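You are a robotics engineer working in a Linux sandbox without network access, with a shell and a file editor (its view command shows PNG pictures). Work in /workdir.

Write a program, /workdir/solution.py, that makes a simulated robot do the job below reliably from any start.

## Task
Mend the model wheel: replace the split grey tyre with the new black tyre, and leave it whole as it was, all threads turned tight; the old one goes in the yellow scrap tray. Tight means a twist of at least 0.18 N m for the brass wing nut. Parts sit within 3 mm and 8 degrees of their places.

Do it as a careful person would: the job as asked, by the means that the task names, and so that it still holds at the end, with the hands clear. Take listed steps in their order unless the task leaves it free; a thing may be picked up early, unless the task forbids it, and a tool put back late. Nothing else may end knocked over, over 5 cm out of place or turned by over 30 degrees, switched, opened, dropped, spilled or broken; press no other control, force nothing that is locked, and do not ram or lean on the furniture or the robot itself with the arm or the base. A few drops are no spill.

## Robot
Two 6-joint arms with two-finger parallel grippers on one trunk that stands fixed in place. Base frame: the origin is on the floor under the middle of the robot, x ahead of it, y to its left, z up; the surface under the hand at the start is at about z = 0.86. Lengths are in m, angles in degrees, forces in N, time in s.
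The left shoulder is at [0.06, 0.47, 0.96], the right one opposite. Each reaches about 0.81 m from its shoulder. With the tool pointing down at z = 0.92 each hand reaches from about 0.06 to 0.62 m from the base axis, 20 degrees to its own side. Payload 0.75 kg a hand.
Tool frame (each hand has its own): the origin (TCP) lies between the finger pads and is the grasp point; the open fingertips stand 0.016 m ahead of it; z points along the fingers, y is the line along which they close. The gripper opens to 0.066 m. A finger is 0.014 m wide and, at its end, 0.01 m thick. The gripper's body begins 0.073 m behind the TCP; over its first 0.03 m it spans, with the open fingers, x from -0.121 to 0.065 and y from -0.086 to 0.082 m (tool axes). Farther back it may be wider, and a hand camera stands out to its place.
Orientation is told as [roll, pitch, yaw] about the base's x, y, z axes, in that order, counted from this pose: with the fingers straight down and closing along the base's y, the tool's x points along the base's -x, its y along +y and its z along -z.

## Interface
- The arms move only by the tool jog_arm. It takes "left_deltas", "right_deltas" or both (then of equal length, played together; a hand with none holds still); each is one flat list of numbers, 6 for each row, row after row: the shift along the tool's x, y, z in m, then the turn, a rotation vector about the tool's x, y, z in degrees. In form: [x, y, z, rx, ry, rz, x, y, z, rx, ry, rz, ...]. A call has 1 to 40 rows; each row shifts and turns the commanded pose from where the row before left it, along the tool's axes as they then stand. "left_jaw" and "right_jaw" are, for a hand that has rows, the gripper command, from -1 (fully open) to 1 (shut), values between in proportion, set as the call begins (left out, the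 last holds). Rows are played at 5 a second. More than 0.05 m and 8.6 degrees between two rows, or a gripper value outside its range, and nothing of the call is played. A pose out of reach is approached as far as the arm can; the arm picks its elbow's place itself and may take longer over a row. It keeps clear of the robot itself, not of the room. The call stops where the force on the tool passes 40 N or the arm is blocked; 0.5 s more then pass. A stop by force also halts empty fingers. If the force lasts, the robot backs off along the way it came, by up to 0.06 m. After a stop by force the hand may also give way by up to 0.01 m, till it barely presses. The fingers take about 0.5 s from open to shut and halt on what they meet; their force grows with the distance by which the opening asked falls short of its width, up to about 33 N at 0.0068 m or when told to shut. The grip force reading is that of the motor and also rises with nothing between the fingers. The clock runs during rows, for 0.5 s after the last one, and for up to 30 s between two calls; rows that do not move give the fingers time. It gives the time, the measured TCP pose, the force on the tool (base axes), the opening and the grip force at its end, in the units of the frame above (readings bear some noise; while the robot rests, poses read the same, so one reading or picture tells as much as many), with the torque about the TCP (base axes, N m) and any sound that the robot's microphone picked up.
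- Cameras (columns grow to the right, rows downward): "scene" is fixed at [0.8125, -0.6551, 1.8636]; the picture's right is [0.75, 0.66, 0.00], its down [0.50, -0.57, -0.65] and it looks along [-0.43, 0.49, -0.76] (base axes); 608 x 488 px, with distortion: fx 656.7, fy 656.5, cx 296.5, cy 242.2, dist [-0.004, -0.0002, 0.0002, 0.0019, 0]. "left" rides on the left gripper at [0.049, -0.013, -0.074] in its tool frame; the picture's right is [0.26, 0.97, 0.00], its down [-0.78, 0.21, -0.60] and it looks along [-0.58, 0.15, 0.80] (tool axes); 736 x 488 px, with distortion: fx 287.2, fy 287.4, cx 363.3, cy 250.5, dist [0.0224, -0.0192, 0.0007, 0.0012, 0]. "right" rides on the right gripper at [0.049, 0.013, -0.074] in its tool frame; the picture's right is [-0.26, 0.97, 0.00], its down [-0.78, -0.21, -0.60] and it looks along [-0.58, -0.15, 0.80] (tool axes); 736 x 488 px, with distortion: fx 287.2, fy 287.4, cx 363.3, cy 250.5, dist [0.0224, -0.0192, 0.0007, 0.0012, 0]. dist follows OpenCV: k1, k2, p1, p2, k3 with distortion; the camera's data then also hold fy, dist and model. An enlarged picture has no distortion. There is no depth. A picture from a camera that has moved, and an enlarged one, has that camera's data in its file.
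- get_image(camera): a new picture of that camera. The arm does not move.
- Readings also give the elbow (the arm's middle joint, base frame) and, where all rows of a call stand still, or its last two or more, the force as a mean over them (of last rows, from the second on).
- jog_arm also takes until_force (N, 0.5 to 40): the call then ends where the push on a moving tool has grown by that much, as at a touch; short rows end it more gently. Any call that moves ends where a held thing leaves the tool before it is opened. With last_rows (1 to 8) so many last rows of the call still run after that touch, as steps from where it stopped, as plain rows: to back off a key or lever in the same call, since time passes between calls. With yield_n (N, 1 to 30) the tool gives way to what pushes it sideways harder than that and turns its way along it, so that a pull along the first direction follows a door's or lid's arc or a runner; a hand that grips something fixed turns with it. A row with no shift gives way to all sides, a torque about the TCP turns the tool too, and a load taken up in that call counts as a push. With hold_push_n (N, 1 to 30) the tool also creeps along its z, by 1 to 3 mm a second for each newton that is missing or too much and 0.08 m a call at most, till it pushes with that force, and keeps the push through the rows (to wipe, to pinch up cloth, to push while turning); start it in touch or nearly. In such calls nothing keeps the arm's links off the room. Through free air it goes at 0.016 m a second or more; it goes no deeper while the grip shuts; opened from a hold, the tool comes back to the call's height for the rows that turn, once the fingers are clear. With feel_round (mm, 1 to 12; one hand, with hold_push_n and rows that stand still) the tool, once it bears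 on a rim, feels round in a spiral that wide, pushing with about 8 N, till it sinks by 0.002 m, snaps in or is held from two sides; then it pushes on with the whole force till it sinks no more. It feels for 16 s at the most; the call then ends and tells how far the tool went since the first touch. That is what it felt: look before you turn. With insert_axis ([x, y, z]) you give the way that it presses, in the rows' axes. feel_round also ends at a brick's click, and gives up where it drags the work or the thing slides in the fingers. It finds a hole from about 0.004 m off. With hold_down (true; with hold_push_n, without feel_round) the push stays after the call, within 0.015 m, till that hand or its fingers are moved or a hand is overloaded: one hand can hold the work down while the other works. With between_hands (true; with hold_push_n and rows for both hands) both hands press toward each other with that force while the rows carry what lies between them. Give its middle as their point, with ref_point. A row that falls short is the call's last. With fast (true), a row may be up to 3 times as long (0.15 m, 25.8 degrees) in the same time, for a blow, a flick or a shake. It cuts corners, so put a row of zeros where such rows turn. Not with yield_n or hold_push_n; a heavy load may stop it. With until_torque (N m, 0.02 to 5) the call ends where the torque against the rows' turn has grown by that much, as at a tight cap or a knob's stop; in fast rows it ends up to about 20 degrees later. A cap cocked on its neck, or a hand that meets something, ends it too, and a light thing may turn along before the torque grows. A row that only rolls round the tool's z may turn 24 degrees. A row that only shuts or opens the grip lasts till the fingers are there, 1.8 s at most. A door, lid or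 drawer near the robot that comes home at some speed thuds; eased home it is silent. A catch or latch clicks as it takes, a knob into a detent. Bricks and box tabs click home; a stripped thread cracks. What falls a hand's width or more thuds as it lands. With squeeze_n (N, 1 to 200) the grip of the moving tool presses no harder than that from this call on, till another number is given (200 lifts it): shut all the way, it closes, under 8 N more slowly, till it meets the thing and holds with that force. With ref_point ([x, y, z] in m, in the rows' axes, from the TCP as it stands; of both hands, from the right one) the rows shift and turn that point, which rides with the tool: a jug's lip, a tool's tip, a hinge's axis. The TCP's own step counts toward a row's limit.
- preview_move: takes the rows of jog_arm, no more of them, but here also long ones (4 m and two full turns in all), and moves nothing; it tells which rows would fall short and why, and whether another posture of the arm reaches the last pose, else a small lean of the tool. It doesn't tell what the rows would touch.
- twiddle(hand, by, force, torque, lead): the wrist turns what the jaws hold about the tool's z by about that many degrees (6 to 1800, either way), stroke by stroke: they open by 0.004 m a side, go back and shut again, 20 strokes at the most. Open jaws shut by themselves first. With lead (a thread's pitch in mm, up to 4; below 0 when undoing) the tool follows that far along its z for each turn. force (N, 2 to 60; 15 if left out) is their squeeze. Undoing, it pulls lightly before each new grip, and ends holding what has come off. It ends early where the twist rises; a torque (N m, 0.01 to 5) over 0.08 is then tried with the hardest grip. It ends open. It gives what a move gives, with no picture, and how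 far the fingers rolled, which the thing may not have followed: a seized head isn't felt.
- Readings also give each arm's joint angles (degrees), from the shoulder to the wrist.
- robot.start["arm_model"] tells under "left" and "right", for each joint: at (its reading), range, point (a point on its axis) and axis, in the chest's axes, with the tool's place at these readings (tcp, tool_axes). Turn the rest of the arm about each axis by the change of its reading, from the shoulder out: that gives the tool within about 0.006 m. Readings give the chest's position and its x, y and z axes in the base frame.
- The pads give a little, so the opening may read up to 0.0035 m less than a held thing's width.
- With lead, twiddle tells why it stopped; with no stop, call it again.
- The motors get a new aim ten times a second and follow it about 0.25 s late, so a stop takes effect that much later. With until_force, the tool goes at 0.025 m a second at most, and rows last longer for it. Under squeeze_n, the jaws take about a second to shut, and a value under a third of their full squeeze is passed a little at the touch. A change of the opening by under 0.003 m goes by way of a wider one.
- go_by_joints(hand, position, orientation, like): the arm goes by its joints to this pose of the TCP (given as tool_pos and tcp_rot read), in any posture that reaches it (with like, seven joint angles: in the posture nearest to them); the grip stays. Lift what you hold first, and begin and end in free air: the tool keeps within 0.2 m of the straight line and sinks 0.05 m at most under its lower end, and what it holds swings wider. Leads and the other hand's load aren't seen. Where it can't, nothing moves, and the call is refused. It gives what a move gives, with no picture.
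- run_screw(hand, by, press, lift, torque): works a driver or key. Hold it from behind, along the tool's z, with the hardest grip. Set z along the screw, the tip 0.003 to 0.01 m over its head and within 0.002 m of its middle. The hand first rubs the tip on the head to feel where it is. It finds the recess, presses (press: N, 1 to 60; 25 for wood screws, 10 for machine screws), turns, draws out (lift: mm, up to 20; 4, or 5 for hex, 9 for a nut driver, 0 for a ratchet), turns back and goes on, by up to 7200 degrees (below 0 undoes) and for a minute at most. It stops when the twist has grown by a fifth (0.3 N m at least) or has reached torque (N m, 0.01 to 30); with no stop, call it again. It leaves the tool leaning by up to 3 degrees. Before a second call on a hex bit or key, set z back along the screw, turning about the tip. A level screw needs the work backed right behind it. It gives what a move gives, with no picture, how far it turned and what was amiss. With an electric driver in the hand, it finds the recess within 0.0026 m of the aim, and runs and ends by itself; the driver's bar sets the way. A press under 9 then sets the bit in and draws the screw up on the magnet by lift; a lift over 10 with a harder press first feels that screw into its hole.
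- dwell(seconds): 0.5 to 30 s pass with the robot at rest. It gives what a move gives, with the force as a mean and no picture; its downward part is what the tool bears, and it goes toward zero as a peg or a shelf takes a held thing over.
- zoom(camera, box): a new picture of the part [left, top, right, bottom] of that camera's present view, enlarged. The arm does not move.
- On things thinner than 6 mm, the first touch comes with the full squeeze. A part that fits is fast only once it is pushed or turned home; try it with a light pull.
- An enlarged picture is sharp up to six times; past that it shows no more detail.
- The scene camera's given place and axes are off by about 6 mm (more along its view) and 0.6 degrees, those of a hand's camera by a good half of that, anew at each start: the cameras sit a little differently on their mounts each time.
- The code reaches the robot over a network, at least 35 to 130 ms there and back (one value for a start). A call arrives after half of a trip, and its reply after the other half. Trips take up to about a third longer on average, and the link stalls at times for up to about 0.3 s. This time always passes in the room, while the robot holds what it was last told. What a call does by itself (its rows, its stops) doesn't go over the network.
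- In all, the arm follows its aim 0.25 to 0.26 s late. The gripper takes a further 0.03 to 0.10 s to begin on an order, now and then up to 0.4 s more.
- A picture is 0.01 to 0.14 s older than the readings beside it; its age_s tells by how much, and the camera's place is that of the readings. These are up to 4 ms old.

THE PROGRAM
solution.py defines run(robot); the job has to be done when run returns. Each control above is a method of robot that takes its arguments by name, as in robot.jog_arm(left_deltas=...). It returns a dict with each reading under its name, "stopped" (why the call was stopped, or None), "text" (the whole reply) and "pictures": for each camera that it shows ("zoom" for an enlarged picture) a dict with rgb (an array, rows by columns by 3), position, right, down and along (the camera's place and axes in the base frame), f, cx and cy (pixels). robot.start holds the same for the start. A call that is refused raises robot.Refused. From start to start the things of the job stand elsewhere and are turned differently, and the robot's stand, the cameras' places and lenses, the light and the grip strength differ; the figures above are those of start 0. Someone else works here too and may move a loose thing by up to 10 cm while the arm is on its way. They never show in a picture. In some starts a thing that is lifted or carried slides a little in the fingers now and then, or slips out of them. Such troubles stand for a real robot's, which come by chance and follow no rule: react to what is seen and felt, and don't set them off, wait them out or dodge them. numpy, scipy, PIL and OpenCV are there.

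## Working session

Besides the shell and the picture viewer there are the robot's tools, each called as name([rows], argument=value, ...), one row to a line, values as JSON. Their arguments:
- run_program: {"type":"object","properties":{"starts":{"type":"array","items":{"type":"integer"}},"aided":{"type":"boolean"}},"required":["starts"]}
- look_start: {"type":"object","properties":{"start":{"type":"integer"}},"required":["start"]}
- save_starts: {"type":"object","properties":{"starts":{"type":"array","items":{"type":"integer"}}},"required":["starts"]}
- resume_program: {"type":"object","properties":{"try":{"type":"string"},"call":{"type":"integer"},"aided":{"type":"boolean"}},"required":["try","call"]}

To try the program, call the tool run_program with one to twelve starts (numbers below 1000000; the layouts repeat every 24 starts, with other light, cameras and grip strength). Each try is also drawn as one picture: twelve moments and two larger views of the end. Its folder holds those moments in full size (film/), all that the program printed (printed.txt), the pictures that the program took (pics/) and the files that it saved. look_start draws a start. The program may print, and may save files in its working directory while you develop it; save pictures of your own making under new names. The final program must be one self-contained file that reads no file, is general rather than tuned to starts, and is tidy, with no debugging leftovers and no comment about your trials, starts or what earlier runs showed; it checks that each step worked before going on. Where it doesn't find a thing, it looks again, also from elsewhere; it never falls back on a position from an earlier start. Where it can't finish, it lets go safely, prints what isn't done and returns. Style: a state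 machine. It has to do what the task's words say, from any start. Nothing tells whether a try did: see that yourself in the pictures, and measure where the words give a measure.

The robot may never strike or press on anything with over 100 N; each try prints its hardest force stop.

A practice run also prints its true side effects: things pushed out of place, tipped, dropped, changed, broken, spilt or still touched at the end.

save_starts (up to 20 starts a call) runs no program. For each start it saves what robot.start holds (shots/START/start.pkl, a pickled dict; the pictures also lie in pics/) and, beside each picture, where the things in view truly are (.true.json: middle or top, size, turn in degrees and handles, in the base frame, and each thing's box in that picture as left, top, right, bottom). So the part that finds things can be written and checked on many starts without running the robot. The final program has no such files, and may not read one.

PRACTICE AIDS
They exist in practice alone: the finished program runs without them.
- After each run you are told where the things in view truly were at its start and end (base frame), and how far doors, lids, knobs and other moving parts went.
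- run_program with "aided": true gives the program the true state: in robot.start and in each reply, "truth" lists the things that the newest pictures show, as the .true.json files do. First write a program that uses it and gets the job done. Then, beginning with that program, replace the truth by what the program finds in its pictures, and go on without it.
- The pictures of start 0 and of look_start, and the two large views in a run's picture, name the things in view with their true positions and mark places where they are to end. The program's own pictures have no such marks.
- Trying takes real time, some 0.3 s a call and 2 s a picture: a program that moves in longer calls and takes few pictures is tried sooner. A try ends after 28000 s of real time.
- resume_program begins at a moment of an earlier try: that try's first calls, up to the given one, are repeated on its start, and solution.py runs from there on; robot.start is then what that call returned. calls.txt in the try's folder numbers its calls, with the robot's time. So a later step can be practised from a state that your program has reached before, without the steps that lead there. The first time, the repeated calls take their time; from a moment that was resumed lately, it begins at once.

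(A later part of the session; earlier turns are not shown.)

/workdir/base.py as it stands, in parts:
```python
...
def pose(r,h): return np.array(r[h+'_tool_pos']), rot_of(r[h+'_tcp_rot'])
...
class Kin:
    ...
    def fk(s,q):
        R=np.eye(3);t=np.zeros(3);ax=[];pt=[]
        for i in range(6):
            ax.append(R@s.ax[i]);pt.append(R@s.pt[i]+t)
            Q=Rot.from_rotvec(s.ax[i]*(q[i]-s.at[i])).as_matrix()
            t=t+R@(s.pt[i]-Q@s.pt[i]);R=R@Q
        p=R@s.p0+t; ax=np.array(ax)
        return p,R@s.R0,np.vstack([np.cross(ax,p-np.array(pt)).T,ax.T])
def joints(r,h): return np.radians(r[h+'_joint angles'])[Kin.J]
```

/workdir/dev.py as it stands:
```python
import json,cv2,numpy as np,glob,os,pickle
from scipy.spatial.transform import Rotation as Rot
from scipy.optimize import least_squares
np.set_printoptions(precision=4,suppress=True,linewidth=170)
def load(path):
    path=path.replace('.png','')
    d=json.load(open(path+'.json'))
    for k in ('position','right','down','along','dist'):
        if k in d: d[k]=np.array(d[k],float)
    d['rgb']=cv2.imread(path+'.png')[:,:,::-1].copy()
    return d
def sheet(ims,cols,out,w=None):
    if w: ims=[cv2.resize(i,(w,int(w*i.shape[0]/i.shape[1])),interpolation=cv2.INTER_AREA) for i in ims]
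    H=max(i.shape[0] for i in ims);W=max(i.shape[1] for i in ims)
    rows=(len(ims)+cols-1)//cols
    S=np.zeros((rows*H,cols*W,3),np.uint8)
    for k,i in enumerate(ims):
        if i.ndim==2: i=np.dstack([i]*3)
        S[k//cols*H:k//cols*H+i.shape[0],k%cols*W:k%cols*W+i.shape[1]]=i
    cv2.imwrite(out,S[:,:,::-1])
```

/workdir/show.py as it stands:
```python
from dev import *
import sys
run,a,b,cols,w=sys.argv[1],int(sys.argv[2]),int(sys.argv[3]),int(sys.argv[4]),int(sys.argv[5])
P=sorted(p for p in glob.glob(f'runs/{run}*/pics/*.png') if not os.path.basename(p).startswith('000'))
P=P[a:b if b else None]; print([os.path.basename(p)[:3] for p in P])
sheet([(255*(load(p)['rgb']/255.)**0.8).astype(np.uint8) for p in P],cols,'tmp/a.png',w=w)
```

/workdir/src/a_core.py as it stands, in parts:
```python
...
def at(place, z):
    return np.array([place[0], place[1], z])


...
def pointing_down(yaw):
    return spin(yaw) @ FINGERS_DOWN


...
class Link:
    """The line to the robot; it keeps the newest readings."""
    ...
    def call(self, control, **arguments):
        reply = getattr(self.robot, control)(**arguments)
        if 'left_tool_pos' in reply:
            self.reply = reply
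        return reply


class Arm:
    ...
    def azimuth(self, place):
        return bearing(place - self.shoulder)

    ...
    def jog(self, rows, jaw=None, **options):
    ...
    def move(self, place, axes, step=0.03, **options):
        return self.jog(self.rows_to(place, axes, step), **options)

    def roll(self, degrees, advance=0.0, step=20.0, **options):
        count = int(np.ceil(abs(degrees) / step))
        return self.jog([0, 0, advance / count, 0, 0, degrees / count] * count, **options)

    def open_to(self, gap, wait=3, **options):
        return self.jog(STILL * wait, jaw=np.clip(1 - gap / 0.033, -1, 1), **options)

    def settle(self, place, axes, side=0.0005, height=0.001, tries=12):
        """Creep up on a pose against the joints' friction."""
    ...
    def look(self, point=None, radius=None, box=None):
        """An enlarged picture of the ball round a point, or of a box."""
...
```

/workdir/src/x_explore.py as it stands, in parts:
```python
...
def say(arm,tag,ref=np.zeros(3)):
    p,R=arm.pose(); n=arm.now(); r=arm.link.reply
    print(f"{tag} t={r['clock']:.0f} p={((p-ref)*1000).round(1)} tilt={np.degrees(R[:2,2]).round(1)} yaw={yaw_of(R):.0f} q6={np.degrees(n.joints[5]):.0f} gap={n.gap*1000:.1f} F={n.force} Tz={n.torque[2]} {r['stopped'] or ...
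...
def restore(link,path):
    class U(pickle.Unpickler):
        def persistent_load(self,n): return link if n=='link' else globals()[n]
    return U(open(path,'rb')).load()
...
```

View /workdir/tmp/a.png

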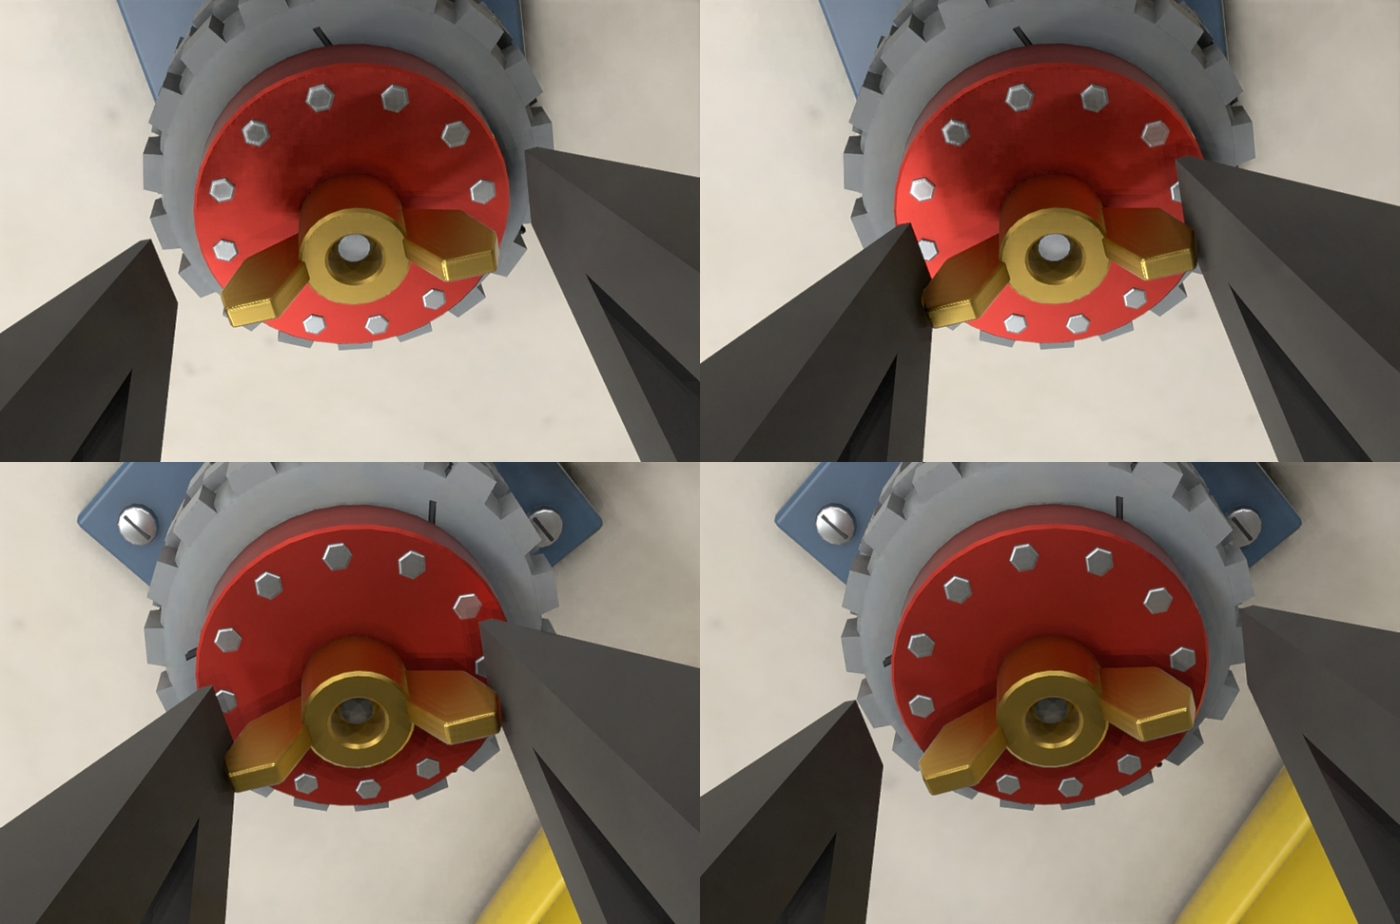

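```bash
cd /workdir && tail -5 runs/013_start4/calls.txt && cat >> src/x_explore.py <<'EOF'
def truth(link,*names):
    T=link.call('zoom',camera='scene',box=[0,0,600,480]).get('truth') or []
    print('   truth',[(t['name'].split()[-1],t['centre'],t['yaw'],t['tilt']) for t in T if 'centre' in t and any(n in t['name'] for n in names)])
def told(r,*names):
    print('   truth',[(t['name'].split()[-1],t['centre'],t['yaw'],t['tilt']) for t in r.get('truth',[]) if 'centre' in t and any(n in t['name'] for n in names)])
EOF
cat > body.py <<'EOF'

def run(robot):
    link=Link(robot); a,o,W,T,obs=restore(link,'/workdir/runs/013_start4/state.pkl')
    W0=at(W,0)
    a.open_to(0,4); a.roll(-90); a.open_to(0.046); say(a,'open',W0)
    for k in range(12):
        a.roll(180); say(a,'back',W0); a.look(at(W,0.93),0.03); told(link.reply,'nut','ring')
        a.open_to(0,4); say(a,'  shut',W0)
        r=a.roll(-180,-0.0005); say(a,'  turned',W0); a.open_to(0.046)
EOF
cat src/a_core.py src/x_explore.py body.py > solution.py
```

```text
47 60.0 s jog_arm
48 60.0 s zoom
49 61.5 s jog_arm
50 62.4 s jog_arm
51 62.5 s zoom
```

resume_program(try="013_start4", call=51, aided=true)

```text
start 4: the program ran to its end; ended at 172 s after 75 calls; force stops 0; side effects: none; picture: runs/014_start4/film.png
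truly, at the start (base frame, m): new black tyre middle [0.332, -0.074, 0.872], turned 77.0 degrees; red bead ring middle [0.4, -0.07, 0.922], turned -90.0 degrees; brass wing nut middle [0.4, -0.07, 0.935], turned -90.0 degrees; split grey tyre middle [0.4, -0.07, 0.906], turned -90.0 degrees; yellow scrap tray top [0.403, 0.079, 0.864], turned -65.0 degrees; yellow scrap tray middle [0.403, 0.079, 0.872], turned -65.0 degrees; failed grey print with shifted layers middle [0.556, -0.169, 0.867], turned 164.0 degrees; right catch of the spare battery middle [0.596, -0.05, 0.919], slid to -0.0 (shut 0.0, open 0.003); battery charger plug middle [0.65, 0.148, 0.96], turned 0.0 degrees; battery charger cord middle [0.625, 0.09, 0.874]; spare drill battery middle [0.63, -0.05, 0.918], turned 0.0 degrees; battery charger middle [0.63, -0.07, 0.884], turned 0.0 degrees
truly, at the end (base frame, m): new black tyre middle [0.332, -0.074, 0.872], turned 77.0 degrees; red bead ring middle [0.4, -0.07, 0.922], turned -59.0 degrees; brass wing nut middle [0.4, -0.07, 0.935], turned -112.0 degrees; split grey tyre middle [0.4, -0.07, 0.906], turned -59.0 degrees; yellow scrap tray top [0.403, 0.079, 0.864], turned -65.0 degrees; silver wheel rim middle [0.4, -0.07, 0.911], turned -60.0 degrees; yellow scrap tray middle [0.403, 0.079, 0.872], turned -65.0 degrees; right catch of the spare battery middle [0.596, -0.05, 0.919], slid to -0.0 (shut 0.0, open 0.003); failed grey print with shifted layers middle [0.556, -0.169, 0.867], turned 164.0 degrees; spare drill battery middle [0.63, -0.05, 0.918], turned 0.0 degrees; battery charger middle [0.63, -0.07, 0.884], turned 0.0 degrees; battery charger cord middle [0.625, 0.09, 0.874]; battery charger plug middle [0.65, 0.148, 0.96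], turned 0.0 degrees; wooden backing block middle [0.65, -0.29, 0.879], turned 94.0 degrees; failed green print with shifted layers middle [0.765, -0.008, 0.864], turned 90.0 degrees; failed purple print with shifted layers middle [0.776, 0.038, 0.866], turned 127.0 degrees
truly, parts that move: right catch of the spare battery slides from 0 (shut) to 3 (open) mm: -0 at the start, -0 to -0 on the way, -0 at the end
 1.7 0.1] Tz=0.01  
  turned t=117 p=[  2.5  -3.2 967.3] tilt=[1.6 1.3] yaw=56 q6=-4 gap=0.2 F=[-0.5 -0.3 -0.5] Tz=0.0  
back t=121 p=[  2.4  -3.1 967.7] tilt=[1.5 1.3] yaw=-124 q6=175 gap=45.8 F=[-0.1 -0.4  0.2] Tz=0.01  
   truth [('ring', [0.4, -0.07, 0.922], -59.0, 0), ('nut', [0.4, -0.07, 0.935], -112.0, 0)]
  shut t=123 p=[  2.4  -3.1 967.8] tilt=[1.5 1.3] yaw=-124 q6=175 gap=0.0 F=[-0.5  0.3  0.5] Tz=0.0  
  turned t=126 p=[  2.7  -3.2 968.4] tilt=[1.7 1.3] yaw=56 q6=-4 gap=0.0 F=[0.5 1.  0.8] Tz=-0.01  
back t=130 p=[  2.9  -2.5 969.3] tilt=[1.6 1.4] yaw=-123 q6=175 gap=45.8 F=[3.4 4.4 1.4] Tz=-0.03  
   truth [('ring', [0.4, -0.07, 0.922], -59.0, 0), ('nut', [0.4, -0.07, 0.935], -112.0, 0)]
  shut t=132 p=[  2.9  -2.6 968.9] tilt=[1.7 1.4] yaw=-124 q6=175 gap=0.0 F=[1.8 2.  1.8] Tz=0.0  
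  turned t=135 p=[  2.4  -3.  969. ] tilt=[1.5 1.3] yaw=56 q6=-5 gap=0.0 F=[-1.5 -1.5 -1.5] Tz=0.0  
back t=139 p=[  2.   -3.3 970. ] tilt=[1.5 1.2] yaw=-124 q6=175 gap=46.0 F=[0.4 0.7 0.4] Tz=-0.02  
   truth [('ring', [0.4, -0.07, 0.922], -59.0, 0), ('nut', [0.4, -0.07, 0.935], -112.0, 0)]
  shut t=141 p=[  2.   -3.3 970.5] tilt=[1.5 1.2] yaw=-124 q6=175 gap=0.0 F=[-2.4 -2.6 -1.9] Tz=-0.01  
  turned t=144 p=[  2.   -3.6 970.7] tilt=[1.4 1.1] yaw=56 q6=-4 gap=0.0 F=[-3.5 -3.5 -1.3] Tz=0.01  
back t=148 p=[  2.7  -2.5 970.6] tilt=[1.6 1.4] yaw=-124 q6=175 gap=45.9 F=[-1.3 -1.5 -1.2] Tz=-0.01  
   truth [('ring', [0.4, -0.07, 0.922], -59.0, 0), ('nut', [0.4, -0.07, 0.935], -112.0, 0)]
  shut t=150 p=[  2.7  -2.6 970.5] tilt=[1.6 1.4] yaw=-124 q6=175 gap=0.2 F=[ 1.2  1.7 -0.2] Tz=0.03  
  turned t=153 p=[  1.7  -3.4 971.2] tilt=[1.5 1.2] yaw=56 q6=-4 gap=0.2 F=[-2.  -2.4 -1.1] Tz=0.05  
back t=156 p=[  2.6  -2.2 972.9] tilt=[1.7 1.5] yaw=-124 q6=175 gap=46.5 F=[0.7 0.7 0.6] Tz=-0.01  
   truth [('ring', [0.4, -0.07, 0.922], -59.0, 0), ('nut', [0.4, -0.07, 0.935], -112.0, 0)]
  shut t=159 p=[  2.7  -2.3 972.7] tilt=[1.6 1.4] yaw=-124 q6=175 gap=0.0 F=[2.8 3.4 2.5] Tz=-0.01  
  turned t=162 p=[  2.   -2.9 972.7] tilt=[1.5 1.3] yaw=56 q6=-4 gap=0.0 F=[-2.8 -3.  -1.2] Tz=0.01  
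back t=165 p=[  2.   -3.2 972.8] tilt=[1.5 1.2] yaw=-123 q6=175 gap=46.3 F=[-3.3 -2.8 -0.5] Tz=0.04  
   truth [('ring', [0.4, -0.07, 0.922], -59.0, 0), ('nut', [0.4, -0.07, 0.935], -112.0, 0)]
  shut t=168 p=[  2.9  -2.5 972.8] tilt=[1.6 1.4] yaw=-124 q6=175 gap=0.1 F=[4.2 4.7 0.9] Tz=-0.01  
  turned t=170 p=[  1.7  -3.6 972.7] tilt=[1.4 1.1] yaw=56 q6=-4 gap=0.1 F=[-2.8 -3.  -1.3] Tz=-0.02
```

```bash
cd /workdir && head -24 runs/014_start4/printed.txt | cut -c1-220; python show.py 014 0 4 2 600
```

```text
open t=67 p=[ -0.7  -0.4 953.1] tilt=[0.8 0.6] yaw=150 q6=-98 gap=46.4 F=[ 1.4  2.  -1.1] Tz=-0.04  
back t=69 p=[ -0.1  -0.  953.5] tilt=[1.  0.7] yaw=-30 q6=81 gap=46.4 F=[6.2 7.5 1.3] Tz=-0.01  
   truth [('ring', [0.4, -0.07, 0.922], -58.0, 0), ('nut', [0.4, -0.07, 0.935], 61.0, 0)]
  shut t=72 p=[ -0.7  -0.3 954.2] tilt=[0.9 0.7] yaw=-30 q6=82 gap=32.5 F=[-1.2 -1.   0.4] Tz=0.02  
  turned t=74 p=[ -1.2  -0.6 954.6] tilt=[0.7 0.6] yaw=150 q6=-98 gap=32.5 F=[ 1.6  2.  -0.9] Tz=-0.01  
back t=78 p=[ -0.7  -0.8 955.8] tilt=[0.9 0.7] yaw=-29 q6=81 gap=45.6 F=[ 2.   2.6 -0.1] Tz=-0.04  
   truth [('ring', [0.4, -0.07, 0.922], -58.0, 0), ('nut', [0.4, -0.07, 0.935], -122.0, 0)]
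  shut t=81 p=[ -0.7  -0.5 957.7] tilt=[0.9 0.8] yaw=-30 q6=81 gap=32.0 F=[-2.6 -3.8  0.2] Tz=0.03  
  turned t=82 p=[  1.8  -1.7 965.2] tilt=[1.7 1.3] yaw=5 q6=47 gap=0.0 F=[-2.4 -3.1 -0.6] Tz=0.0 stopped in row 4 (right hand): the held thing left the tool; the commanded pose is now the measured one 
back t=85 p=[  2.4  -2.7 965.4] tilt=[1.5 1.3] yaw=-124 q6=175 gap=46.1 F=[-2.2 -2.5 -1.8] Tz=-0.02  ['right hand out of reach, approached as far as the arm can']
   truth [('ring', [0.4, -0.07, 0.922], -59.0, 0), ('nut', [0.4, -0.07, 0.935], -112.0, 0)]
  shut t=88 p=[  2.5  -2.7 965.4] tilt=[1.6 1.4] yaw=-124 q6=175 gap=0.0 F=[-1.7 -1.2 -0.5] Tz=-0.03  
  turned t=90 p=[  2.6  -2.6 965.5] tilt=[1.6 1.4] yaw=56 q6=-4 gap=0.0 F=[0.7 1.4 0.9] Tz=0.01  
back t=94 p=[  2.3  -2.9 965.7] tilt=[1.5 1.3] yaw=-124 q6=175 gap=46.0 F=[-2.5 -2.7 -1.6] Tz=0.02  
   truth [('ring', [0.4, -0.07, 0.922], -59.0, 0), ('nut', [0.4, -0.07, 0.935], -112.0, 0)]
  shut t=97 p=[  2.5  -2.9 965.7] tilt=[1.5 1.3] yaw=-124 q6=175 gap=0.0 F=[-0.6 -0.7  0.2] Tz=0.01  
  turned t=99 p=[  2.6  -3.6 966.1] tilt=[1.5 1.1] yaw=56 q6=-4 gap=0.0 F=[-1.4 -1.4 -1.3] Tz=0.03  
back t=103 p=[  2.8  -3.  966.4] tilt=[1.6 1.3] yaw=-123 q6=175 gap=46.3 F=[0.9 1.8 0.5] Tz=-0.03  
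   truth [('ring', [0.4, -0.07, 0.922], -59.0, 0), ('nut', [0.4, -0.07, 0.935], -112.0, 0)]
  shut t=105 p=[  2.9  -3.  966.3] tilt=[1.7 1.3] yaw=-124 q6=175 gap=0.2 F=[-0.1  0.  -0.3] Tz=0.05  
  turned t=108 p=[  2.3  -3.7 966.6] tilt=[1.5 1.1] yaw=55 q6=-4 gap=0.2 F=[-3.8 -4.3 -1.9] Tz=0.02  
back t=112 p=[  2.3  -3.2 967. ] tilt=[1.5 1.2] yaw=-124 q6=175 gap=46.1 F=[-1.3 -0.4 -0.8] Tz=0.04  
   truth [('ring', [0.4, -0.07, 0.922], -59.0, 0), ('nut', [0.4, -0.07, 0.935], -112.0, 0)]
  shut t=114 p=[  2.4  -3.3 967. ] tilt=[1.5 1.3] yaw=-124 q6=175 gap=0.2 F=[2.2 1.7 0.1] Tz=0.01  
['061', '069', '076', '084']
```

```bash
cd /workdir && for r in 007_start4 008_start4; do sed -n '/^def run/,$p' runs/$r/solution.py | tail -22; done; cat > t12.py <<'EOF'
from dev import *
from base import *
for run in ['004_start4','004_start9']:
    h,am,st,log=pickle.load(open(f'runs/{run}/log.pkl','rb')); K=Kin(st,h); print(run)
    for e in log:
        if isinstance(e['tag'],tuple) and e['tag'][0] in(0,1,2,4):
            q=joints(e['r'],h); p,R=pose(e['r'],h); J=K.fk(q)[2]
            dq=np.linalg.solve(J,np.r_[e['pc']-p,Rot.from_matrix(e['Rc']@R.T).as_rotvec()])
            tau=J.T@np.r_[e['r'][h+'_ft_force'],e['r'][h+'_torque']]; j=e['tag'][0]
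            e['o']=(np.degrees(q[j]),np.degrees(dq[j]),tau[j])
    for j in (0,1,2,4):
        O=np.array([e['o'] for e in log if 'o' in e and e['tag'][0]==j])
        print(j,'q ',' '.join('%5.1f'%x for x in O[:,0]-O[0,0])); print('  lag',' '.join('%5.2f'%x for x in O[:,1])); print('  tau',' '.join('%5.2f'%x for x in O[:,2]))
EOF
python t12.py
```

```text
        r=robot.jog_arm(**{h+'_deltas':rows})
        log.append((rows,{k:v for k,v in r.items() if k not in('pictures','truth','text')}))
    def go(p1,R1,**kw):
        p,R=pose(r,h); send(rows_between(p,R,p1,R1,**kw))
    go(C+[0,0,0.05]-0.04*er,down(0)); go(C,down(0))
    rng=np.random.default_rng(0)
    for strat in ['plain','dither','smooth']:
        for k in range(6):
            tg=C+B.T@(rng.uniform(-1,1,3)*[0.006,0.008,0.008]); out=[]
            for it in range(9):
                p,R=pose(r,h); e=B@(tg-p)*1000
                if it: out.append(e.round(1).tolist())
                if it and np.hypot(*e[:2])<0.35 and abs(e[2])<1.5: break
                if strat=='plain': go(tg,down(0))
                elif strat=='smooth': go(tg,down(0),step=np.linalg.norm(tg-p)/5.5)
                else:
                    rows=rows_between(p,R,tg,down(0)); last=np.zeros(3)
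                    for i,a in enumerate([1,1,-.8,-.8,.6,.6,-.4,-.4,.2,.2,0,0]):
                        o=a*(0.003*et+0.001*er+np.array([0,0,0.004])); rows+=[float(x) for x in down(0).T@(o-last)]+[0.,0.,0.]; last=o
                    send(rows)
            print(strat,len(out),' '.join('(%.1f %.1f %.1f)'%tuple(e) for e in out))
    pickle.dump((h,{k:v for k,v in robot.start.items() if k!='pictures'},log),open('log.pkl','wb'))
            rows+=rows_between(aim[0],aim[1],p1,R1,step=max(np.linalg.norm(p1-aim[0]),1e-6)/(n-0.5) if n else 0.03); aim[:]=p1,R1
        r=robot.jog_arm(**{h+'_deltas':rows},**kw)
        if any('reach' in k for k in r): print('REACH')
        log.append((rows,{k:v for k,v in r.items() if k not in('pictures','truth','text')}))
        return B@(pose(r,h)[0]-aim[0])*1000
    D=down(0)
    path([(C+[0,0,0.05]-0.04*er,D,0),(C,D,0)])
    Rt=Rot.from_rotvec(er*np.radians(2)).as_matrix()@D
    rng=np.random.default_rng(1)
    for n in [1,2,4,10]:
        out=[]
        for k in range(8):
            c=C+B.T@(rng.uniform(-1,1,3)*[0.002,0.002,0.004]); top=c+0.018*ez
            e1=path([(top+0.008*et+0.007*et,Rt,1),(top+0.015*et,Rt,1),(top,D,1),(top,D,1)])
            e=path([(c,D,n)])
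            out.append(np.r_[e1,e])
        out=np.array(out); print(n,'top',out.mean(0)[:3],out.std(0)[:3],'bottom',out.mean(0)[3:],out.std(0)[3:])
    for k in range(3):
        top=C+0.024*ez
        path([(top+0.015*et,Rt,1),(top+0.015*et,Rt,1),(top,D,1),(top,D,1)])
        print(' '.join('(%.1f %.1f %.1f)'%tuple(path([(top-ez*0.002*(i+1),D,1)])) for i in range(12)))
    pickle.dump((h,{k:v for k,v in robot.start.items() if k!='pictures'},log),open('log.pkl','wb'))
004_start4
0 q    0.0   0.3   0.5   0.6   0.7   0.7   0.7   0.7   0.6   0.5   0.4   0.3   0.1   0.0  -0.2  -0.3  -0.4  -0.6  -0.9  -0.9  -0.9  -0.9  -0.6  -0.5  -0.3  -0.2  -0.2
  lag  0.25  0.14  0.19  0.18  0.25  0.11 -0.05 -0.14 -0.21 -0.20 -0.24 -0.20 -0.23 -0.15 -0.17 -0.18 -0.17 -0.17 -0.21 -0.08  0.04  0.16  0.01  0.04 -0.00  0.05  0.15
  tau -0.65  0.09 -0.16 -0.17  0.31  0.04 -0.26  0.05 -0.12  0.04  0.17  0.01  0.42 -0.00 -0.04  0.42  0.26 -0.07 -0.09  0.14  0.23  0.09 -0.04  0.24  0.25 -0.36 -0.01
1 q    0.0   0.0   0.0   0.0   0.0   0.0   0.0   0.1   0.1   0.1   0.1   0.1   0.1   0.0   0.0   0.0   0.0  -0.6  -0.6  -0.6  -0.7  -0.9  -0.9  -0.9  -0.9  -0.9  -0.9
  lag -0.87 -0.44 -0.08  0.01  0.18  0.05 -0.15 -0.37 -0.51 -0.69 -0.88 -1.04 -1.26 -1.41 -1.54 -1.69 -1.80 -1.71 -2.01 -1.85 -1.67 -1.28 -1.06 -0.91 -0.61 -0.49 -0.31
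  tau -0.18  0.44 -0.85 -0.28 -0.94  0.60  0.60  0.42  0.14 -0.20  0.64  0.71  1.54 -0.09  1.40 -0.21  1.05  0.41  1.65  0.04 -1.04 -1.04  1.11 -0.40 -1.06  0.46 -0.79
2 q    0.0   0.1   0.8   1.3   1.4   1.4   1.3   1.1   0.4   0.3   0.2   0.0   0.0  -0.3  -0.4  -0.9  -1.0  -1.7  -2.3  -2.4  -2.2  -2.2  -1.3  -1.3  -0.9  -0.9  -0.9
  lag  0.41  0.87  0.61  0.34  0.54  0.16 -0.07  0.15  0.65  0.45  0.25  0.14 -0.03 -0.01 -0.21  0.13 -0.08 -0.03  0.31  0.56  0.63  0.95  0.29  0.45  0.33  0.48  0.81
  tau  1.97 -0.82 -0.47 -1.33 -1.24  1.93  1.84  1.06  0.95  2.04  2.13 -0.34  1.93  2.07  0.03  2.12  2.05  0.83  1.86 -0.22 -1.41 -0.55 -1.68 -0.06 -2.01  2.14 -0.08
4 q    0.0   0.2   0.9   1.3   1.9   2.1   1.6   0.8   0.8   0.6   0.2   0.0  -0.4  -0.9  -1.1  -1.5  -1.9  -3.1  -3.5  -3.5  -3.7  -3.2  -2.6  -2.5  -1.9  -1.1  -1.3
  lag -0.40  0.30  0.17  0.23  0.10 -0.62 -0.43 -0.01 -0.39 -0.64 -0.56 -0.77 -0.80 -0.62 -0.76 -0.78 -0.78 -0.42 -0.74 -0.35  0.23  0.15  0.02  0.34  0.12 -0.42  0.25
  tau  1.05 -0.72 -0.18 -1.13  0.58  1.50 -0.90 -1.20  0.81  1.05  0.31  0.55  0.58  0.57  0.54  0.11  0.63 -1.13 -0.45 -0.46 -0.79 -0.74 -0.07 -0.84  0.09  1.13 -1.46
004_start9
0 q    0.0   0.1   0.5   0.6   0.6   0.6   0.6   0.6   0.6   0.3   0.2   0.0  -0.1  -0.1  -0.3  -0.3  -0.4  -0.8  -0.9  -0.9  -0.9  -0.9  -0.9  -0.9  -0.7  -0.4  -0.4
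  lag -1.19 -1.07 -1.21 -1.22 -1.08 -1.21 -1.30 -1.46 -1.56 -1.37 -1.46 -1.35 -1.41 -1.51 -1.44 -1.51 -1.52 -1.37 -1.49 -1.35 -1.22 -1.10 -1.04 -0.93 -1.01 -1.17 -1.07
  tau  0.39  0.25  0.11 -0.39 -0.56 -0.02 -0.21  0.24 -0.23  0.14 -0.21  0.43  0.20  0.35  0.04  0.08  0.24  0.12  0.45  0.06 -0.11 -0.32  0.19  0.04  0.11  0.33 -0.16
1 q    0.0   0.0   0.1   0.1   0.3   0.3   0.3   0.3   0.3   0.3   0.3   0.3   0.3   0.3   0.2   0.2   0.1  -0.3  -0.8  -1.0  -1.0  -1.0  -1.0  -1.0  -1.0  -1.0  -1.0
  lag  8.73  9.06  9.30  9.36  9.39  9.22  9.10  8.83  8.73  8.61  8.39  8.23  7.95  7.78  7.78  7.55  7.34  7.51  7.68  7.87  8.07  8.25  8.45  8.61  8.86  9.04  9.19
  tau -0.97  0.11 -0.74 -0.57  0.29 -0.45  0.43  0.84  1.10  1.37  0.82 -1.04  1.17  0.37 -0.25  0.16  0.85  0.35 -0.85 -0.77  0.01 -0.26  0.69  0.81 -0.86  0.84  0.75
2 q    0.0   0.4   1.3   1.3   1.5   1.6   1.6   1.2   1.1   0.5   0.6   0.1  -0.6  -0.6  -1.2  -1.2  -1.3  -1.6  -2.4  -2.5  -2.0  -2.0  -1.9  -1.1  -0.7  -0.6  -0.6
  lag -13.18 -13.05 -13.22 -12.99 -12.85 -13.23 -13.44 -13.33 -13.59 -13.28 -13.73 -13.56 -13.16 -13.49 -13.42 -13.66 -13.96 -14.22 -14.05 -13.76 -13.83 -13.54 -13.39 -13.88 -13.83 -13.58 -13.35
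  tau -1.01  1.82 -1.03  1.08 -1.49  1.86  1.58  2.62 -0.81 -0.70  1.02  2.05  0.51  1.51  2.43  2.25  0.57  2.09  2.23 -1.61 -1.86  0.32 -1.33 -1.63 -1.59  0.43  1.92
4 q    0.0   0.9   1.4   2.1   2.1   2.2   2.1   1.9   1.4   1.3   0.7   0.4  -0.3  -0.6  -1.2  -1.2  -1.6  -2.5  -3.5  -3.3  -2.8  -2.6  -1.7  -1.8  -1.2  -1.2  -0.3
  lag  4.77  4.61  4.83  4.69  4.95  4.50  4.33  4.14  4.16  3.93  4.09  4.00  4.42  4.31  4.47  4.06  4.19  4.07  4.45  4.60  4.53  4.77  4.19  4.64  4.49  4.84  4.34
  tau  0.14 -0.63 -0.94  0.53 -1.63  1.06  0.24  0.40  0.23  0.65  0.02 -0.17 -1.29 -0.62 -1.26  1.00  0.33  0.03 -1.19  0.52  0.97 -1.38  1.56 -1.23  1.57 -0.56  1.34
```

```bash
cd /workdir && cat > body.py <<'EOF'

def run(robot):
    link=Link(robot); a,o,W,T,obs=restore(link,'/workdir/runs/013_start4/state.pkl')
    W0=at(W,0)
    a.open_to(0,4); a.roll(-90); a.open_to(0.046); say(a,'open',W0)
    for k in range(14):
        a.roll(180); a.settle(at(W,0.948+k*0.0004),pointing_down(-30),side=0.001,height=0.0015,tries=5); say(a,'back',W0); a.look(at(W,0.93),0.03); told(link.reply,'nut','ring')
        a.open_to(0,4)
        r=a.roll(-180); say(a,'  turned',W0)
        if r['stopped']: break
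        a.open_to(0.046)
EOF
cat src/a_core.py src/x_explore.py body.py > solution.py
```

```text
(no output)
```

resume_program(try="013_start4", call=51, aided=true)

```text
start 4: the program ran to its end; ended at 205 s after 104 calls; force stops 0; side effects: none; picture: runs/015_start4/film.png
truly, at the start (base frame, m): new black tyre middle [0.332, -0.074, 0.872], turned 77.0 degrees; red bead ring middle [0.4, -0.07, 0.922], turned -90.0 degrees; brass wing nut middle [0.4, -0.07, 0.935], turned -90.0 degrees; split grey tyre middle [0.4, -0.07, 0.906], turned -90.0 degrees; yellow scrap tray top [0.403, 0.079, 0.864], turned -65.0 degrees; yellow scrap tray middle [0.403, 0.079, 0.872], turned -65.0 degrees; failed grey print with shifted layers middle [0.556, -0.169, 0.867], turned 164.0 degrees; right catch of the spare battery middle [0.596, -0.05, 0.919], slid to -0.0 (shut 0.0, open 0.003); battery charger plug middle [0.65, 0.148, 0.96], turned 0.0 degrees; battery charger cord middle [0.625, 0.09, 0.874]; spare drill battery middle [0.63, -0.05, 0.918], turned 0.0 degrees; battery charger middle [0.63, -0.07, 0.884], turned 0.0 degrees
truly, at the end (base frame, m): new black tyre middle [0.332, -0.074, 0.872], turned 77.0 degrees; red bead ring middle [0.4, -0.07, 0.922], turned -60.0 degrees; brass wing nut middle [0.4, -0.07, 0.94], turned -10.0 degrees; split grey tyre middle [0.4, -0.07, 0.906], turned -59.0 degrees; yellow scrap tray top [0.403, 0.079, 0.864], turned -65.0 degrees; silver wheel rim middle [0.4, -0.07, 0.911], turned -56.0 degrees; yellow scrap tray middle [0.403, 0.079, 0.872], turned -65.0 degrees; failed grey print with shifted layers middle [0.556, -0.169, 0.867], turned 164.0 degrees; spare drill battery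 middle [0.63, -0.05, 0.918], turned 0.0 degrees; battery charger middle [0.63, -0.07, 0.884], turned 0.0 degrees; battery charger cord middle [0.625, 0.09, 0.874]
truly, parts that move: right catch of the spare battery slides from 0 (shut) to 3 (open) mm: -0 at the start, -0 to -0 on the way, -0 at the end
, 0), ('nut', [0.4, -0.07, 0.937], -131.0, 0)]
  turned t=129 p=[ -0.   -0.3 951. ] tilt=[0.6 0.6] yaw=150 q6=-98 gap=32.0 F=[-0.2 -0.8  0.6] Tz=-0.03  
back t=133 p=[ -0.1  -0.2 950. ] tilt=[0.7 0.6] yaw=-29 q6=81 gap=45.8 F=[-2.4 -1.7 -1.1] Tz=0.01  
   truth [('ring', [0.4, -0.069, 0.922], -56.0, 0), ('nut', [0.4, -0.07, 0.938], 46.0, 0)]
  turned t=138 p=[ -0.1  -0.1 950.4] tilt=[0.7 0.6] yaw=150 q6=-98 gap=31.7 F=[0.6 1.8 1.2] Tz=-0.06  
back t=141 p=[ -0.3  -0.4 952. ] tilt=[0.7 0.6] yaw=-30 q6=81 gap=46.6 F=[1.1 1.2 1.2] Tz=0.03  
   truth [('ring', [0.4, -0.07, 0.922], -55.0, 0), ('nut', [0.4, -0.07, 0.938], -138.0, 0)]
  turned t=147 p=[  0.2  -0.4 952.2] tilt=[0.7 0.6] yaw=150 q6=-98 gap=12.2 F=[-0.6 -0.3  1.6] Tz=-0.03  
back t=151 p=[ -0.6   0.7 951.9] tilt=[0.8 0.7] yaw=-29 q6=81 gap=46.2 F=[3.2 3.7 1.3] Tz=0.06  
   truth [('ring', [0.4, -0.07, 0.922], -60.0, 0), ('nut', [0.4, -0.07, 0.939], -8.0, 0)]
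  turned t=156 p=[  1.   -0.5 952.1] tilt=[0.8 0.6] yaw=150 q6=-98 gap=12.0 F=[-0.5 -0.5  3.6] Tz=-0.05  
back t=160 p=[ -0.   -0.5 951.8] tilt=[0.6 0.6] yaw=-29 q6=81 gap=46.3 F=[-2.6 -2.6  0.5] Tz=0.01  
   truth [('ring', [0.4, -0.07, 0.922], -60.0, 0), ('nut', [0.4, -0.07, 0.939], 171.0, 0)]
  turned t=165 p=[ -0.3  -0.1 952.2] tilt=[0.7 0.6] yaw=149 q6=-98 gap=12.4 F=[1.2 0.9 2.7] Tz=-0.02  
back t=169 p=[ -0.4  -0.6 951.8] tilt=[0.6 0.5] yaw=-30 q6=82 gap=46.2 F=[-2.9 -5.  -0.5] Tz=0.0  
   truth [('ring', [0.4, -0.07, 0.922], -60.0, 0), ('nut', [0.4, -0.07, 0.94], -10.0, 0)]
  turned t=174 p=[  0.4  -0.2 952.2] tilt=[0.7 0.6] yaw=149 q6=-98 gap=12.1 F=[-0.9 -1.   3.7] Tz=-0.03  
back t=178 p=[ -0.4  -0.6 952.2] tilt=[0.6 0.4] yaw=-30 q6=81 gap=46.0 F=[-2.  -1.4  0.5] Tz=-0.01  
   truth [('ring', [0.4, -0.07, 0.922], -59.0, 0), ('nut', [0.4, -0.07, 0.94], 170.0, 0)]
  turned t=184 p=[  0.2   0.6 952.4] tilt=[0.8 0.7] yaw=150 q6=-98 gap=12.3 F=[4.2 4.3 7.8] Tz=0.0  
back t=187 p=[  0.1   0.2 951.3] tilt=[0.7 0.6] yaw=-30 q6=81 gap=46.1 F=[2.8 4.1 1.8] Tz=-0.04  
   truth [('ring', [0.4, -0.07, 0.922], -60.0, 0), ('nut', [0.4, -0.07, 0.94], -10.0, 0)]
  turned t=192 p=[ -0.1  -0.3 951.1] tilt=[0.7 0.6] yaw=150 q6=-98 gap=12.1 F=[-1.4 -0.8  1.4] Tz=0.04  
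back t=198 p=[  0.2   0.5 951.7] tilt=[0.8 0.7] yaw=-30 q6=82 gap=46.0 F=[4.3 5.5 2.3] Tz=-0.04  
   truth [('ring', [0.4, -0.07, 0.922], -60.0, 0), ('nut', [0.4, -0.07, 0.94], 170.0, 0)]
  turned t=203 p=[  0.2  -0.  951.8] tilt=[0.7 0.6] yaw=150 q6=-98 gap=11.9 F=[3.4 4.2 0. ] Tz=-0.03
```

```bash
cd /workdir && cut -c1-150 runs/015_start4/printed.txt | head -22
```

```text
open t=67 p=[ -0.9  -0.8 953.2] tilt=[0.8 0.6] yaw=150 q6=-98 gap=46.5 F=[ 2.7  3.3 -1.1] Tz=-0.04  
back t=73 p=[  0.6   0.4 949.8] tilt=[0.9 0.8] yaw=-30 q6=82 gap=46.5 F=[-0.5 -1.   1.6] Tz=-0.02  
   truth [('ring', [0.4, -0.07, 0.922], -58.0, 0), ('nut', [0.4, -0.07, 0.935], 61.0, 0)]
  turned t=78 p=[ -0.3   1.  949.9] tilt=[0.7 0.5] yaw=150 q6=-98 gap=32.3 F=[-5.9 -6.8  1.6] Tz=-0.03  
back t=86 p=[ -0.8  -1.4 945.4] tilt=[ 0.1 -0.1] yaw=-30 q6=82 gap=46.7 F=[4.6 5.6 1.3] Tz=-0.02  
   truth [('ring', [0.4, -0.07, 0.922], -57.0, 0), ('nut', [0.4, -0.07, 0.935], -120.0, 0)]
  turned t=91 p=[  1.5  -1.5 948. ] tilt=[0.5 0.1] yaw=149 q6=-98 gap=32.5 F=[2.9 2.3 0.4] Tz=-0.05  
back t=96 p=[ -0.8   0.  948.7] tilt=[0.5 0.2] yaw=-30 q6=82 gap=46.5 F=[ 1.9  1.6 -1. ] Tz=0.0  
   truth [('ring', [0.399, -0.07, 0.922], -58.0, 0), ('nut', [0.4, -0.07, 0.936], 56.0, 0)]
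  turned t=100 p=[  0.1  -0.7 949.8] tilt=[0.6 0.4] yaw=149 q6=-98 gap=32.5 F=[-0.8 -1.7 -0.1] Tz=-0.07  
back t=104 p=[  0.2  -0.6 950.2] tilt=[0.7 0.4] yaw=-29 q6=81 gap=46.3 F=[ 1.1  1.  -0.7] Tz=-0.03  
   truth [('ring', [0.4, -0.07, 0.922], -56.0, 0), ('nut', [0.4, -0.07, 0.936], -126.0, 0)]
  turned t=109 p=[ -0.5  -0.3 951.1] tilt=[0.6 0.4] yaw=150 q6=-98 gap=32.2 F=[1.4 1.9 0.3] Tz=-0.01  
back t=115 p=[ -0.3   0.3 949.6] tilt=[0.8 0.6] yaw=-30 q6=81 gap=46.2 F=[4.4 3.9 1.6] Tz=0.0  
   truth [('ring', [0.4, -0.07, 0.922], -56.0, 0), ('nut', [0.4, -0.07, 0.937], 52.0, 0)]
  turned t=120 p=[ -0.7  -0.6 950. ] tilt=[0.6 0.5] yaw=150 q6=-98 gap=32.1 F=[-5.2 -7.8 -0.8] Tz=-0.06  
back t=124 p=[ -0.4   0.4 951. ] tilt=[0.7 0.6] yaw=-30 q6=81 gap=46.0 F=[2.7 2.6 1. ] Tz=-0.03  
   truth [('ring', [0.4, -0.069, 0.922], -56.0, 0), ('nut', [0.4, -0.07, 0.937], -131.0, 0)]
  turned t=129 p=[ -0.   -0.3 951. ] tilt=[0.6 0.6] yaw=150 q6=-98 gap=32.0 F=[-0.2 -0.8  0.6] Tz=-0.03  
back t=133 p=[ -0.1  -0.2 950. ] tilt=[0.7 0.6] yaw=-29 q6=81 gap=45.8 F=[-2.4 -1.7 -1.1] Tz=0.01  
   truth [('ring', [0.4, -0.069, 0.922], -56.0, 0), ('nut', [0.4, -0.07, 0.938], 46.0, 0)]
  turned t=138 p=[ -0.1  -0.1 950.4] tilt=[0.7 0.6] yaw=150 q6=-98 gap=31.7 F=[0.6 1.8 1.2] Tz=-0.06  
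```

```bash
cd /workdir && tail -2 runs/015_start4/calls.txt; cat > body.py <<'EOF'

def run(robot):
    link=Link(robot); a,o,W,T,obs=restore(link,'/workdir/runs/013_start4/state.pkl')
    W0=at(W,0); az=a.azimuth(W)
    a.roll(180); a.settle(at(W,0.950),pointing_down(-100),side=0.0007,height=0.001); say(a,'back',W0); a.look(at(W,0.93),0.03)
    a.open_to(0,5); say(a,'shut',W0); a.look(at(W,0.93),0.03)
    a.move(at(W,0.975),pointing_down(-100),step=0.005); say(a,'lift',W0); a.look(at(W,0.95),0.03); told(link.reply,'nut','ring')
    a.move(at(W,0.99),pointing_down(0)); say(a,'lift',W0); a.look(at(W,0.95),0.03); told(link.reply,'nut','ring')
    S=at(W,0)+[0.0,-0.10,0]
    a.move(at(S,0.96),pointing_down(0));a.move(at(S,0.90),pointing_down(0)); a.settle(at(S,0.895),pointing_down(0),0.002,0.002); say(a,'over',S); a.look(at(S,0.88),0.03)
    for k in range(6):
        a.jog([0,0,0.002,0,0,0]*2); say(a,'down',S)
    a.look(at(S,0.87),0.03); told(link.reply,'nut')
    a.open_to(0.03); a.move(at(S,0.92),pointing_down(0)); a.look(at(S,0.87),0.03); told(link.reply,'nut')
    a.move(at(S,0.98),pointing_down(0)); a.move(at(W,0.97),pointing_down(0),jaw=-1); a.look(at(W,0.92),0.03)
EOF
cat src/a_core.py src/x_explore.py body.py > solution.py
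```

```text
154 203.4 s jog_arm
155 204.7 s jog_arm
```

resume_program(try="015_start4", call=155, aided=true)

```text
start 4: the program ran to its end; ended at 243 s after 41 calls; force stops 0; side effects: none; picture: runs/016_start4/film.png
truly, at the start (base frame, m): new black tyre middle [0.332, -0.074, 0.872], turned 77.0 degrees; red bead ring middle [0.4, -0.07, 0.922], turned -90.0 degrees; brass wing nut middle [0.4, -0.07, 0.935], turned -90.0 degrees; split grey tyre middle [0.4, -0.07, 0.906], turned -90.0 degrees; yellow scrap tray top [0.403, 0.079, 0.864], turned -65.0 degrees; yellow scrap tray middle [0.403, 0.079, 0.872], turned -65.0 degrees; failed grey print with shifted layers middle [0.556, -0.169, 0.867], turned 164.0 degrees; right catch of the spare battery middle [0.596, -0.05, 0.919], slid to -0.0 (shut 0.0, open 0.003); battery charger plug middle [0.65, 0.148, 0.96], turned 0.0 degrees; battery charger cord middle [0.625, 0.09, 0.874]; spare drill battery middle [0.63, -0.05, 0.918], turned 0.0 degrees; battery charger middle [0.63, -0.07, 0.884], turned 0.0 degrees
truly, at the end (base frame, m): new black tyre middle [0.332, -0.074, 0.872], turned 77.0 degrees; red bead ring middle [0.4, -0.071, 0.922], turned -56.0 degrees; brass wing nut middle [0.393, -0.13, 0.869], turned -91.0 degrees; split grey tyre middle [0.4, -0.07, 0.906], turned -54.0 degrees; yellow scrap tray top [0.403, 0.079, 0.864], turned -65.0 degrees; silver wheel rim middle [0.4, -0.07, 0.911], turned -57.0 degrees; yellow scrap tray middle [0.403, 0.079, 0.872], turned -65.0 degrees; right catch of the spare battery middle [0.596, -0.05, 0.919], slid to -0.0 (shut 0.0, open 0.003); failed grey print with shifted layers middle [0.556, -0.169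, 0.867], turned 164.0 degrees; spare drill battery middle [0.63, -0.05, 0.918], turned 0.0 degrees; battery charger middle [0.63, -0.07, 0.884], turned 0.0 degrees; battery charger cord middle [0.625, 0.09, 0.874]; wooden backing block middle [0.65, -0.29, 0.879], turned 94.0 degrees; failed purple print with shifted layers middle [0.776, 0.038, 0.866], turned 127.0 degrees; sanding block middle [0.8, -0.12, 0.875], turned 170.0 degrees
truly, parts that move: right catch of the spare battery slides from 0 (shut) to 3 (open) mm: -0 at the start, -0 to -0 on the way, -0 at the end
back t=212 p=[ -0.4  -0.2 949.3] tilt=[-0.3 -0.4] yaw=-100 q6=152 gap=46.1 F=[-4.8 -5.7 -1.7] Tz=0.02  
shut t=215 p=[ -0.   -0.4 949.5] tilt=[-0.2 -0.4] yaw=-100 q6=152 gap=32.4 F=[-5.7 -6.   1.2] Tz=-0.04  
lift t=218 p=[ -0.8  -1.  966.7] tilt=[-0.4 -0.6] yaw=-100 q6=152 gap=32.4 F=[-3.6 -3.2 -2.4] Tz=0.01  
   truth [('ring', [0.4, -0.071, 0.922], -56.0, 0), ('nut', [0.399, -0.071, 0.958], -7.0, 0)]
lift t=222 p=[ -0.4   1.1 992.9] tilt=[0.  0.3] yaw=0 q6=51 gap=32.4 F=[-4.4 -4.2 -2.8] Tz=-0.01  
   truth [('ring', [0.4, -0.071, 0.922], -56.0, 0), ('nut', [0.399, -0.069, 0.984], 93.0, 1)]
over t=228 p=[  1.1   0.1 895.7] tilt=[0.3 0.1] yaw=0 q6=43 gap=31.2 F=[-3.  -1.7 -0.2] Tz=0.02  
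down t=230 p=[  2.9   1.4 894.7] tilt=[0.6 0.4] yaw=0 q6=43 gap=31.2 F=[-1.9 -1.3  1.1] Tz=-0.04  
down t=231 p=[  4.3   2.6 892.2] tilt=[0.8 0.6] yaw=0 q6=43 gap=31.2 F=[ 0.7 -0.6  1.9] Tz=0.03  
down t=232 p=[  5.1   2.7 887.8] tilt=[0.7 0.5] yaw=0 q6=43 gap=31.2 F=[ 0.4 -0.4  2.4] Tz=-0.02  
down t=233 p=[  5.7   2.8 884.4] tilt=[0.8 0.6] yaw=0 q6=43 gap=31.2 F=[1.3 0.8 2.3] Tz=-0.05  
down t=234 p=[  5.3   2.5 880. ] tilt=[0.8 0.5] yaw=0 q6=43 gap=31.2 F=[0.3 1.1 2.4] Tz=0.01  
down t=235 p=[  6.1   2.1 879.3] tilt=[0.9 0.7] yaw=-0 q6=43 gap=30.8 F=[-1.  -0.3  6.7] Tz=-0.03  
   truth [('nut', [0.404, -0.167, 0.87], 95.0, 23)]
   truth [('nut', [0.394, -0.172, 0.896], 94.0, 24)]
```

```bash
cd /workdir && python show.py 016 0 0 3 600
```

```text
['195', '198', '201', '205', '212', '221', '225', '229']
```

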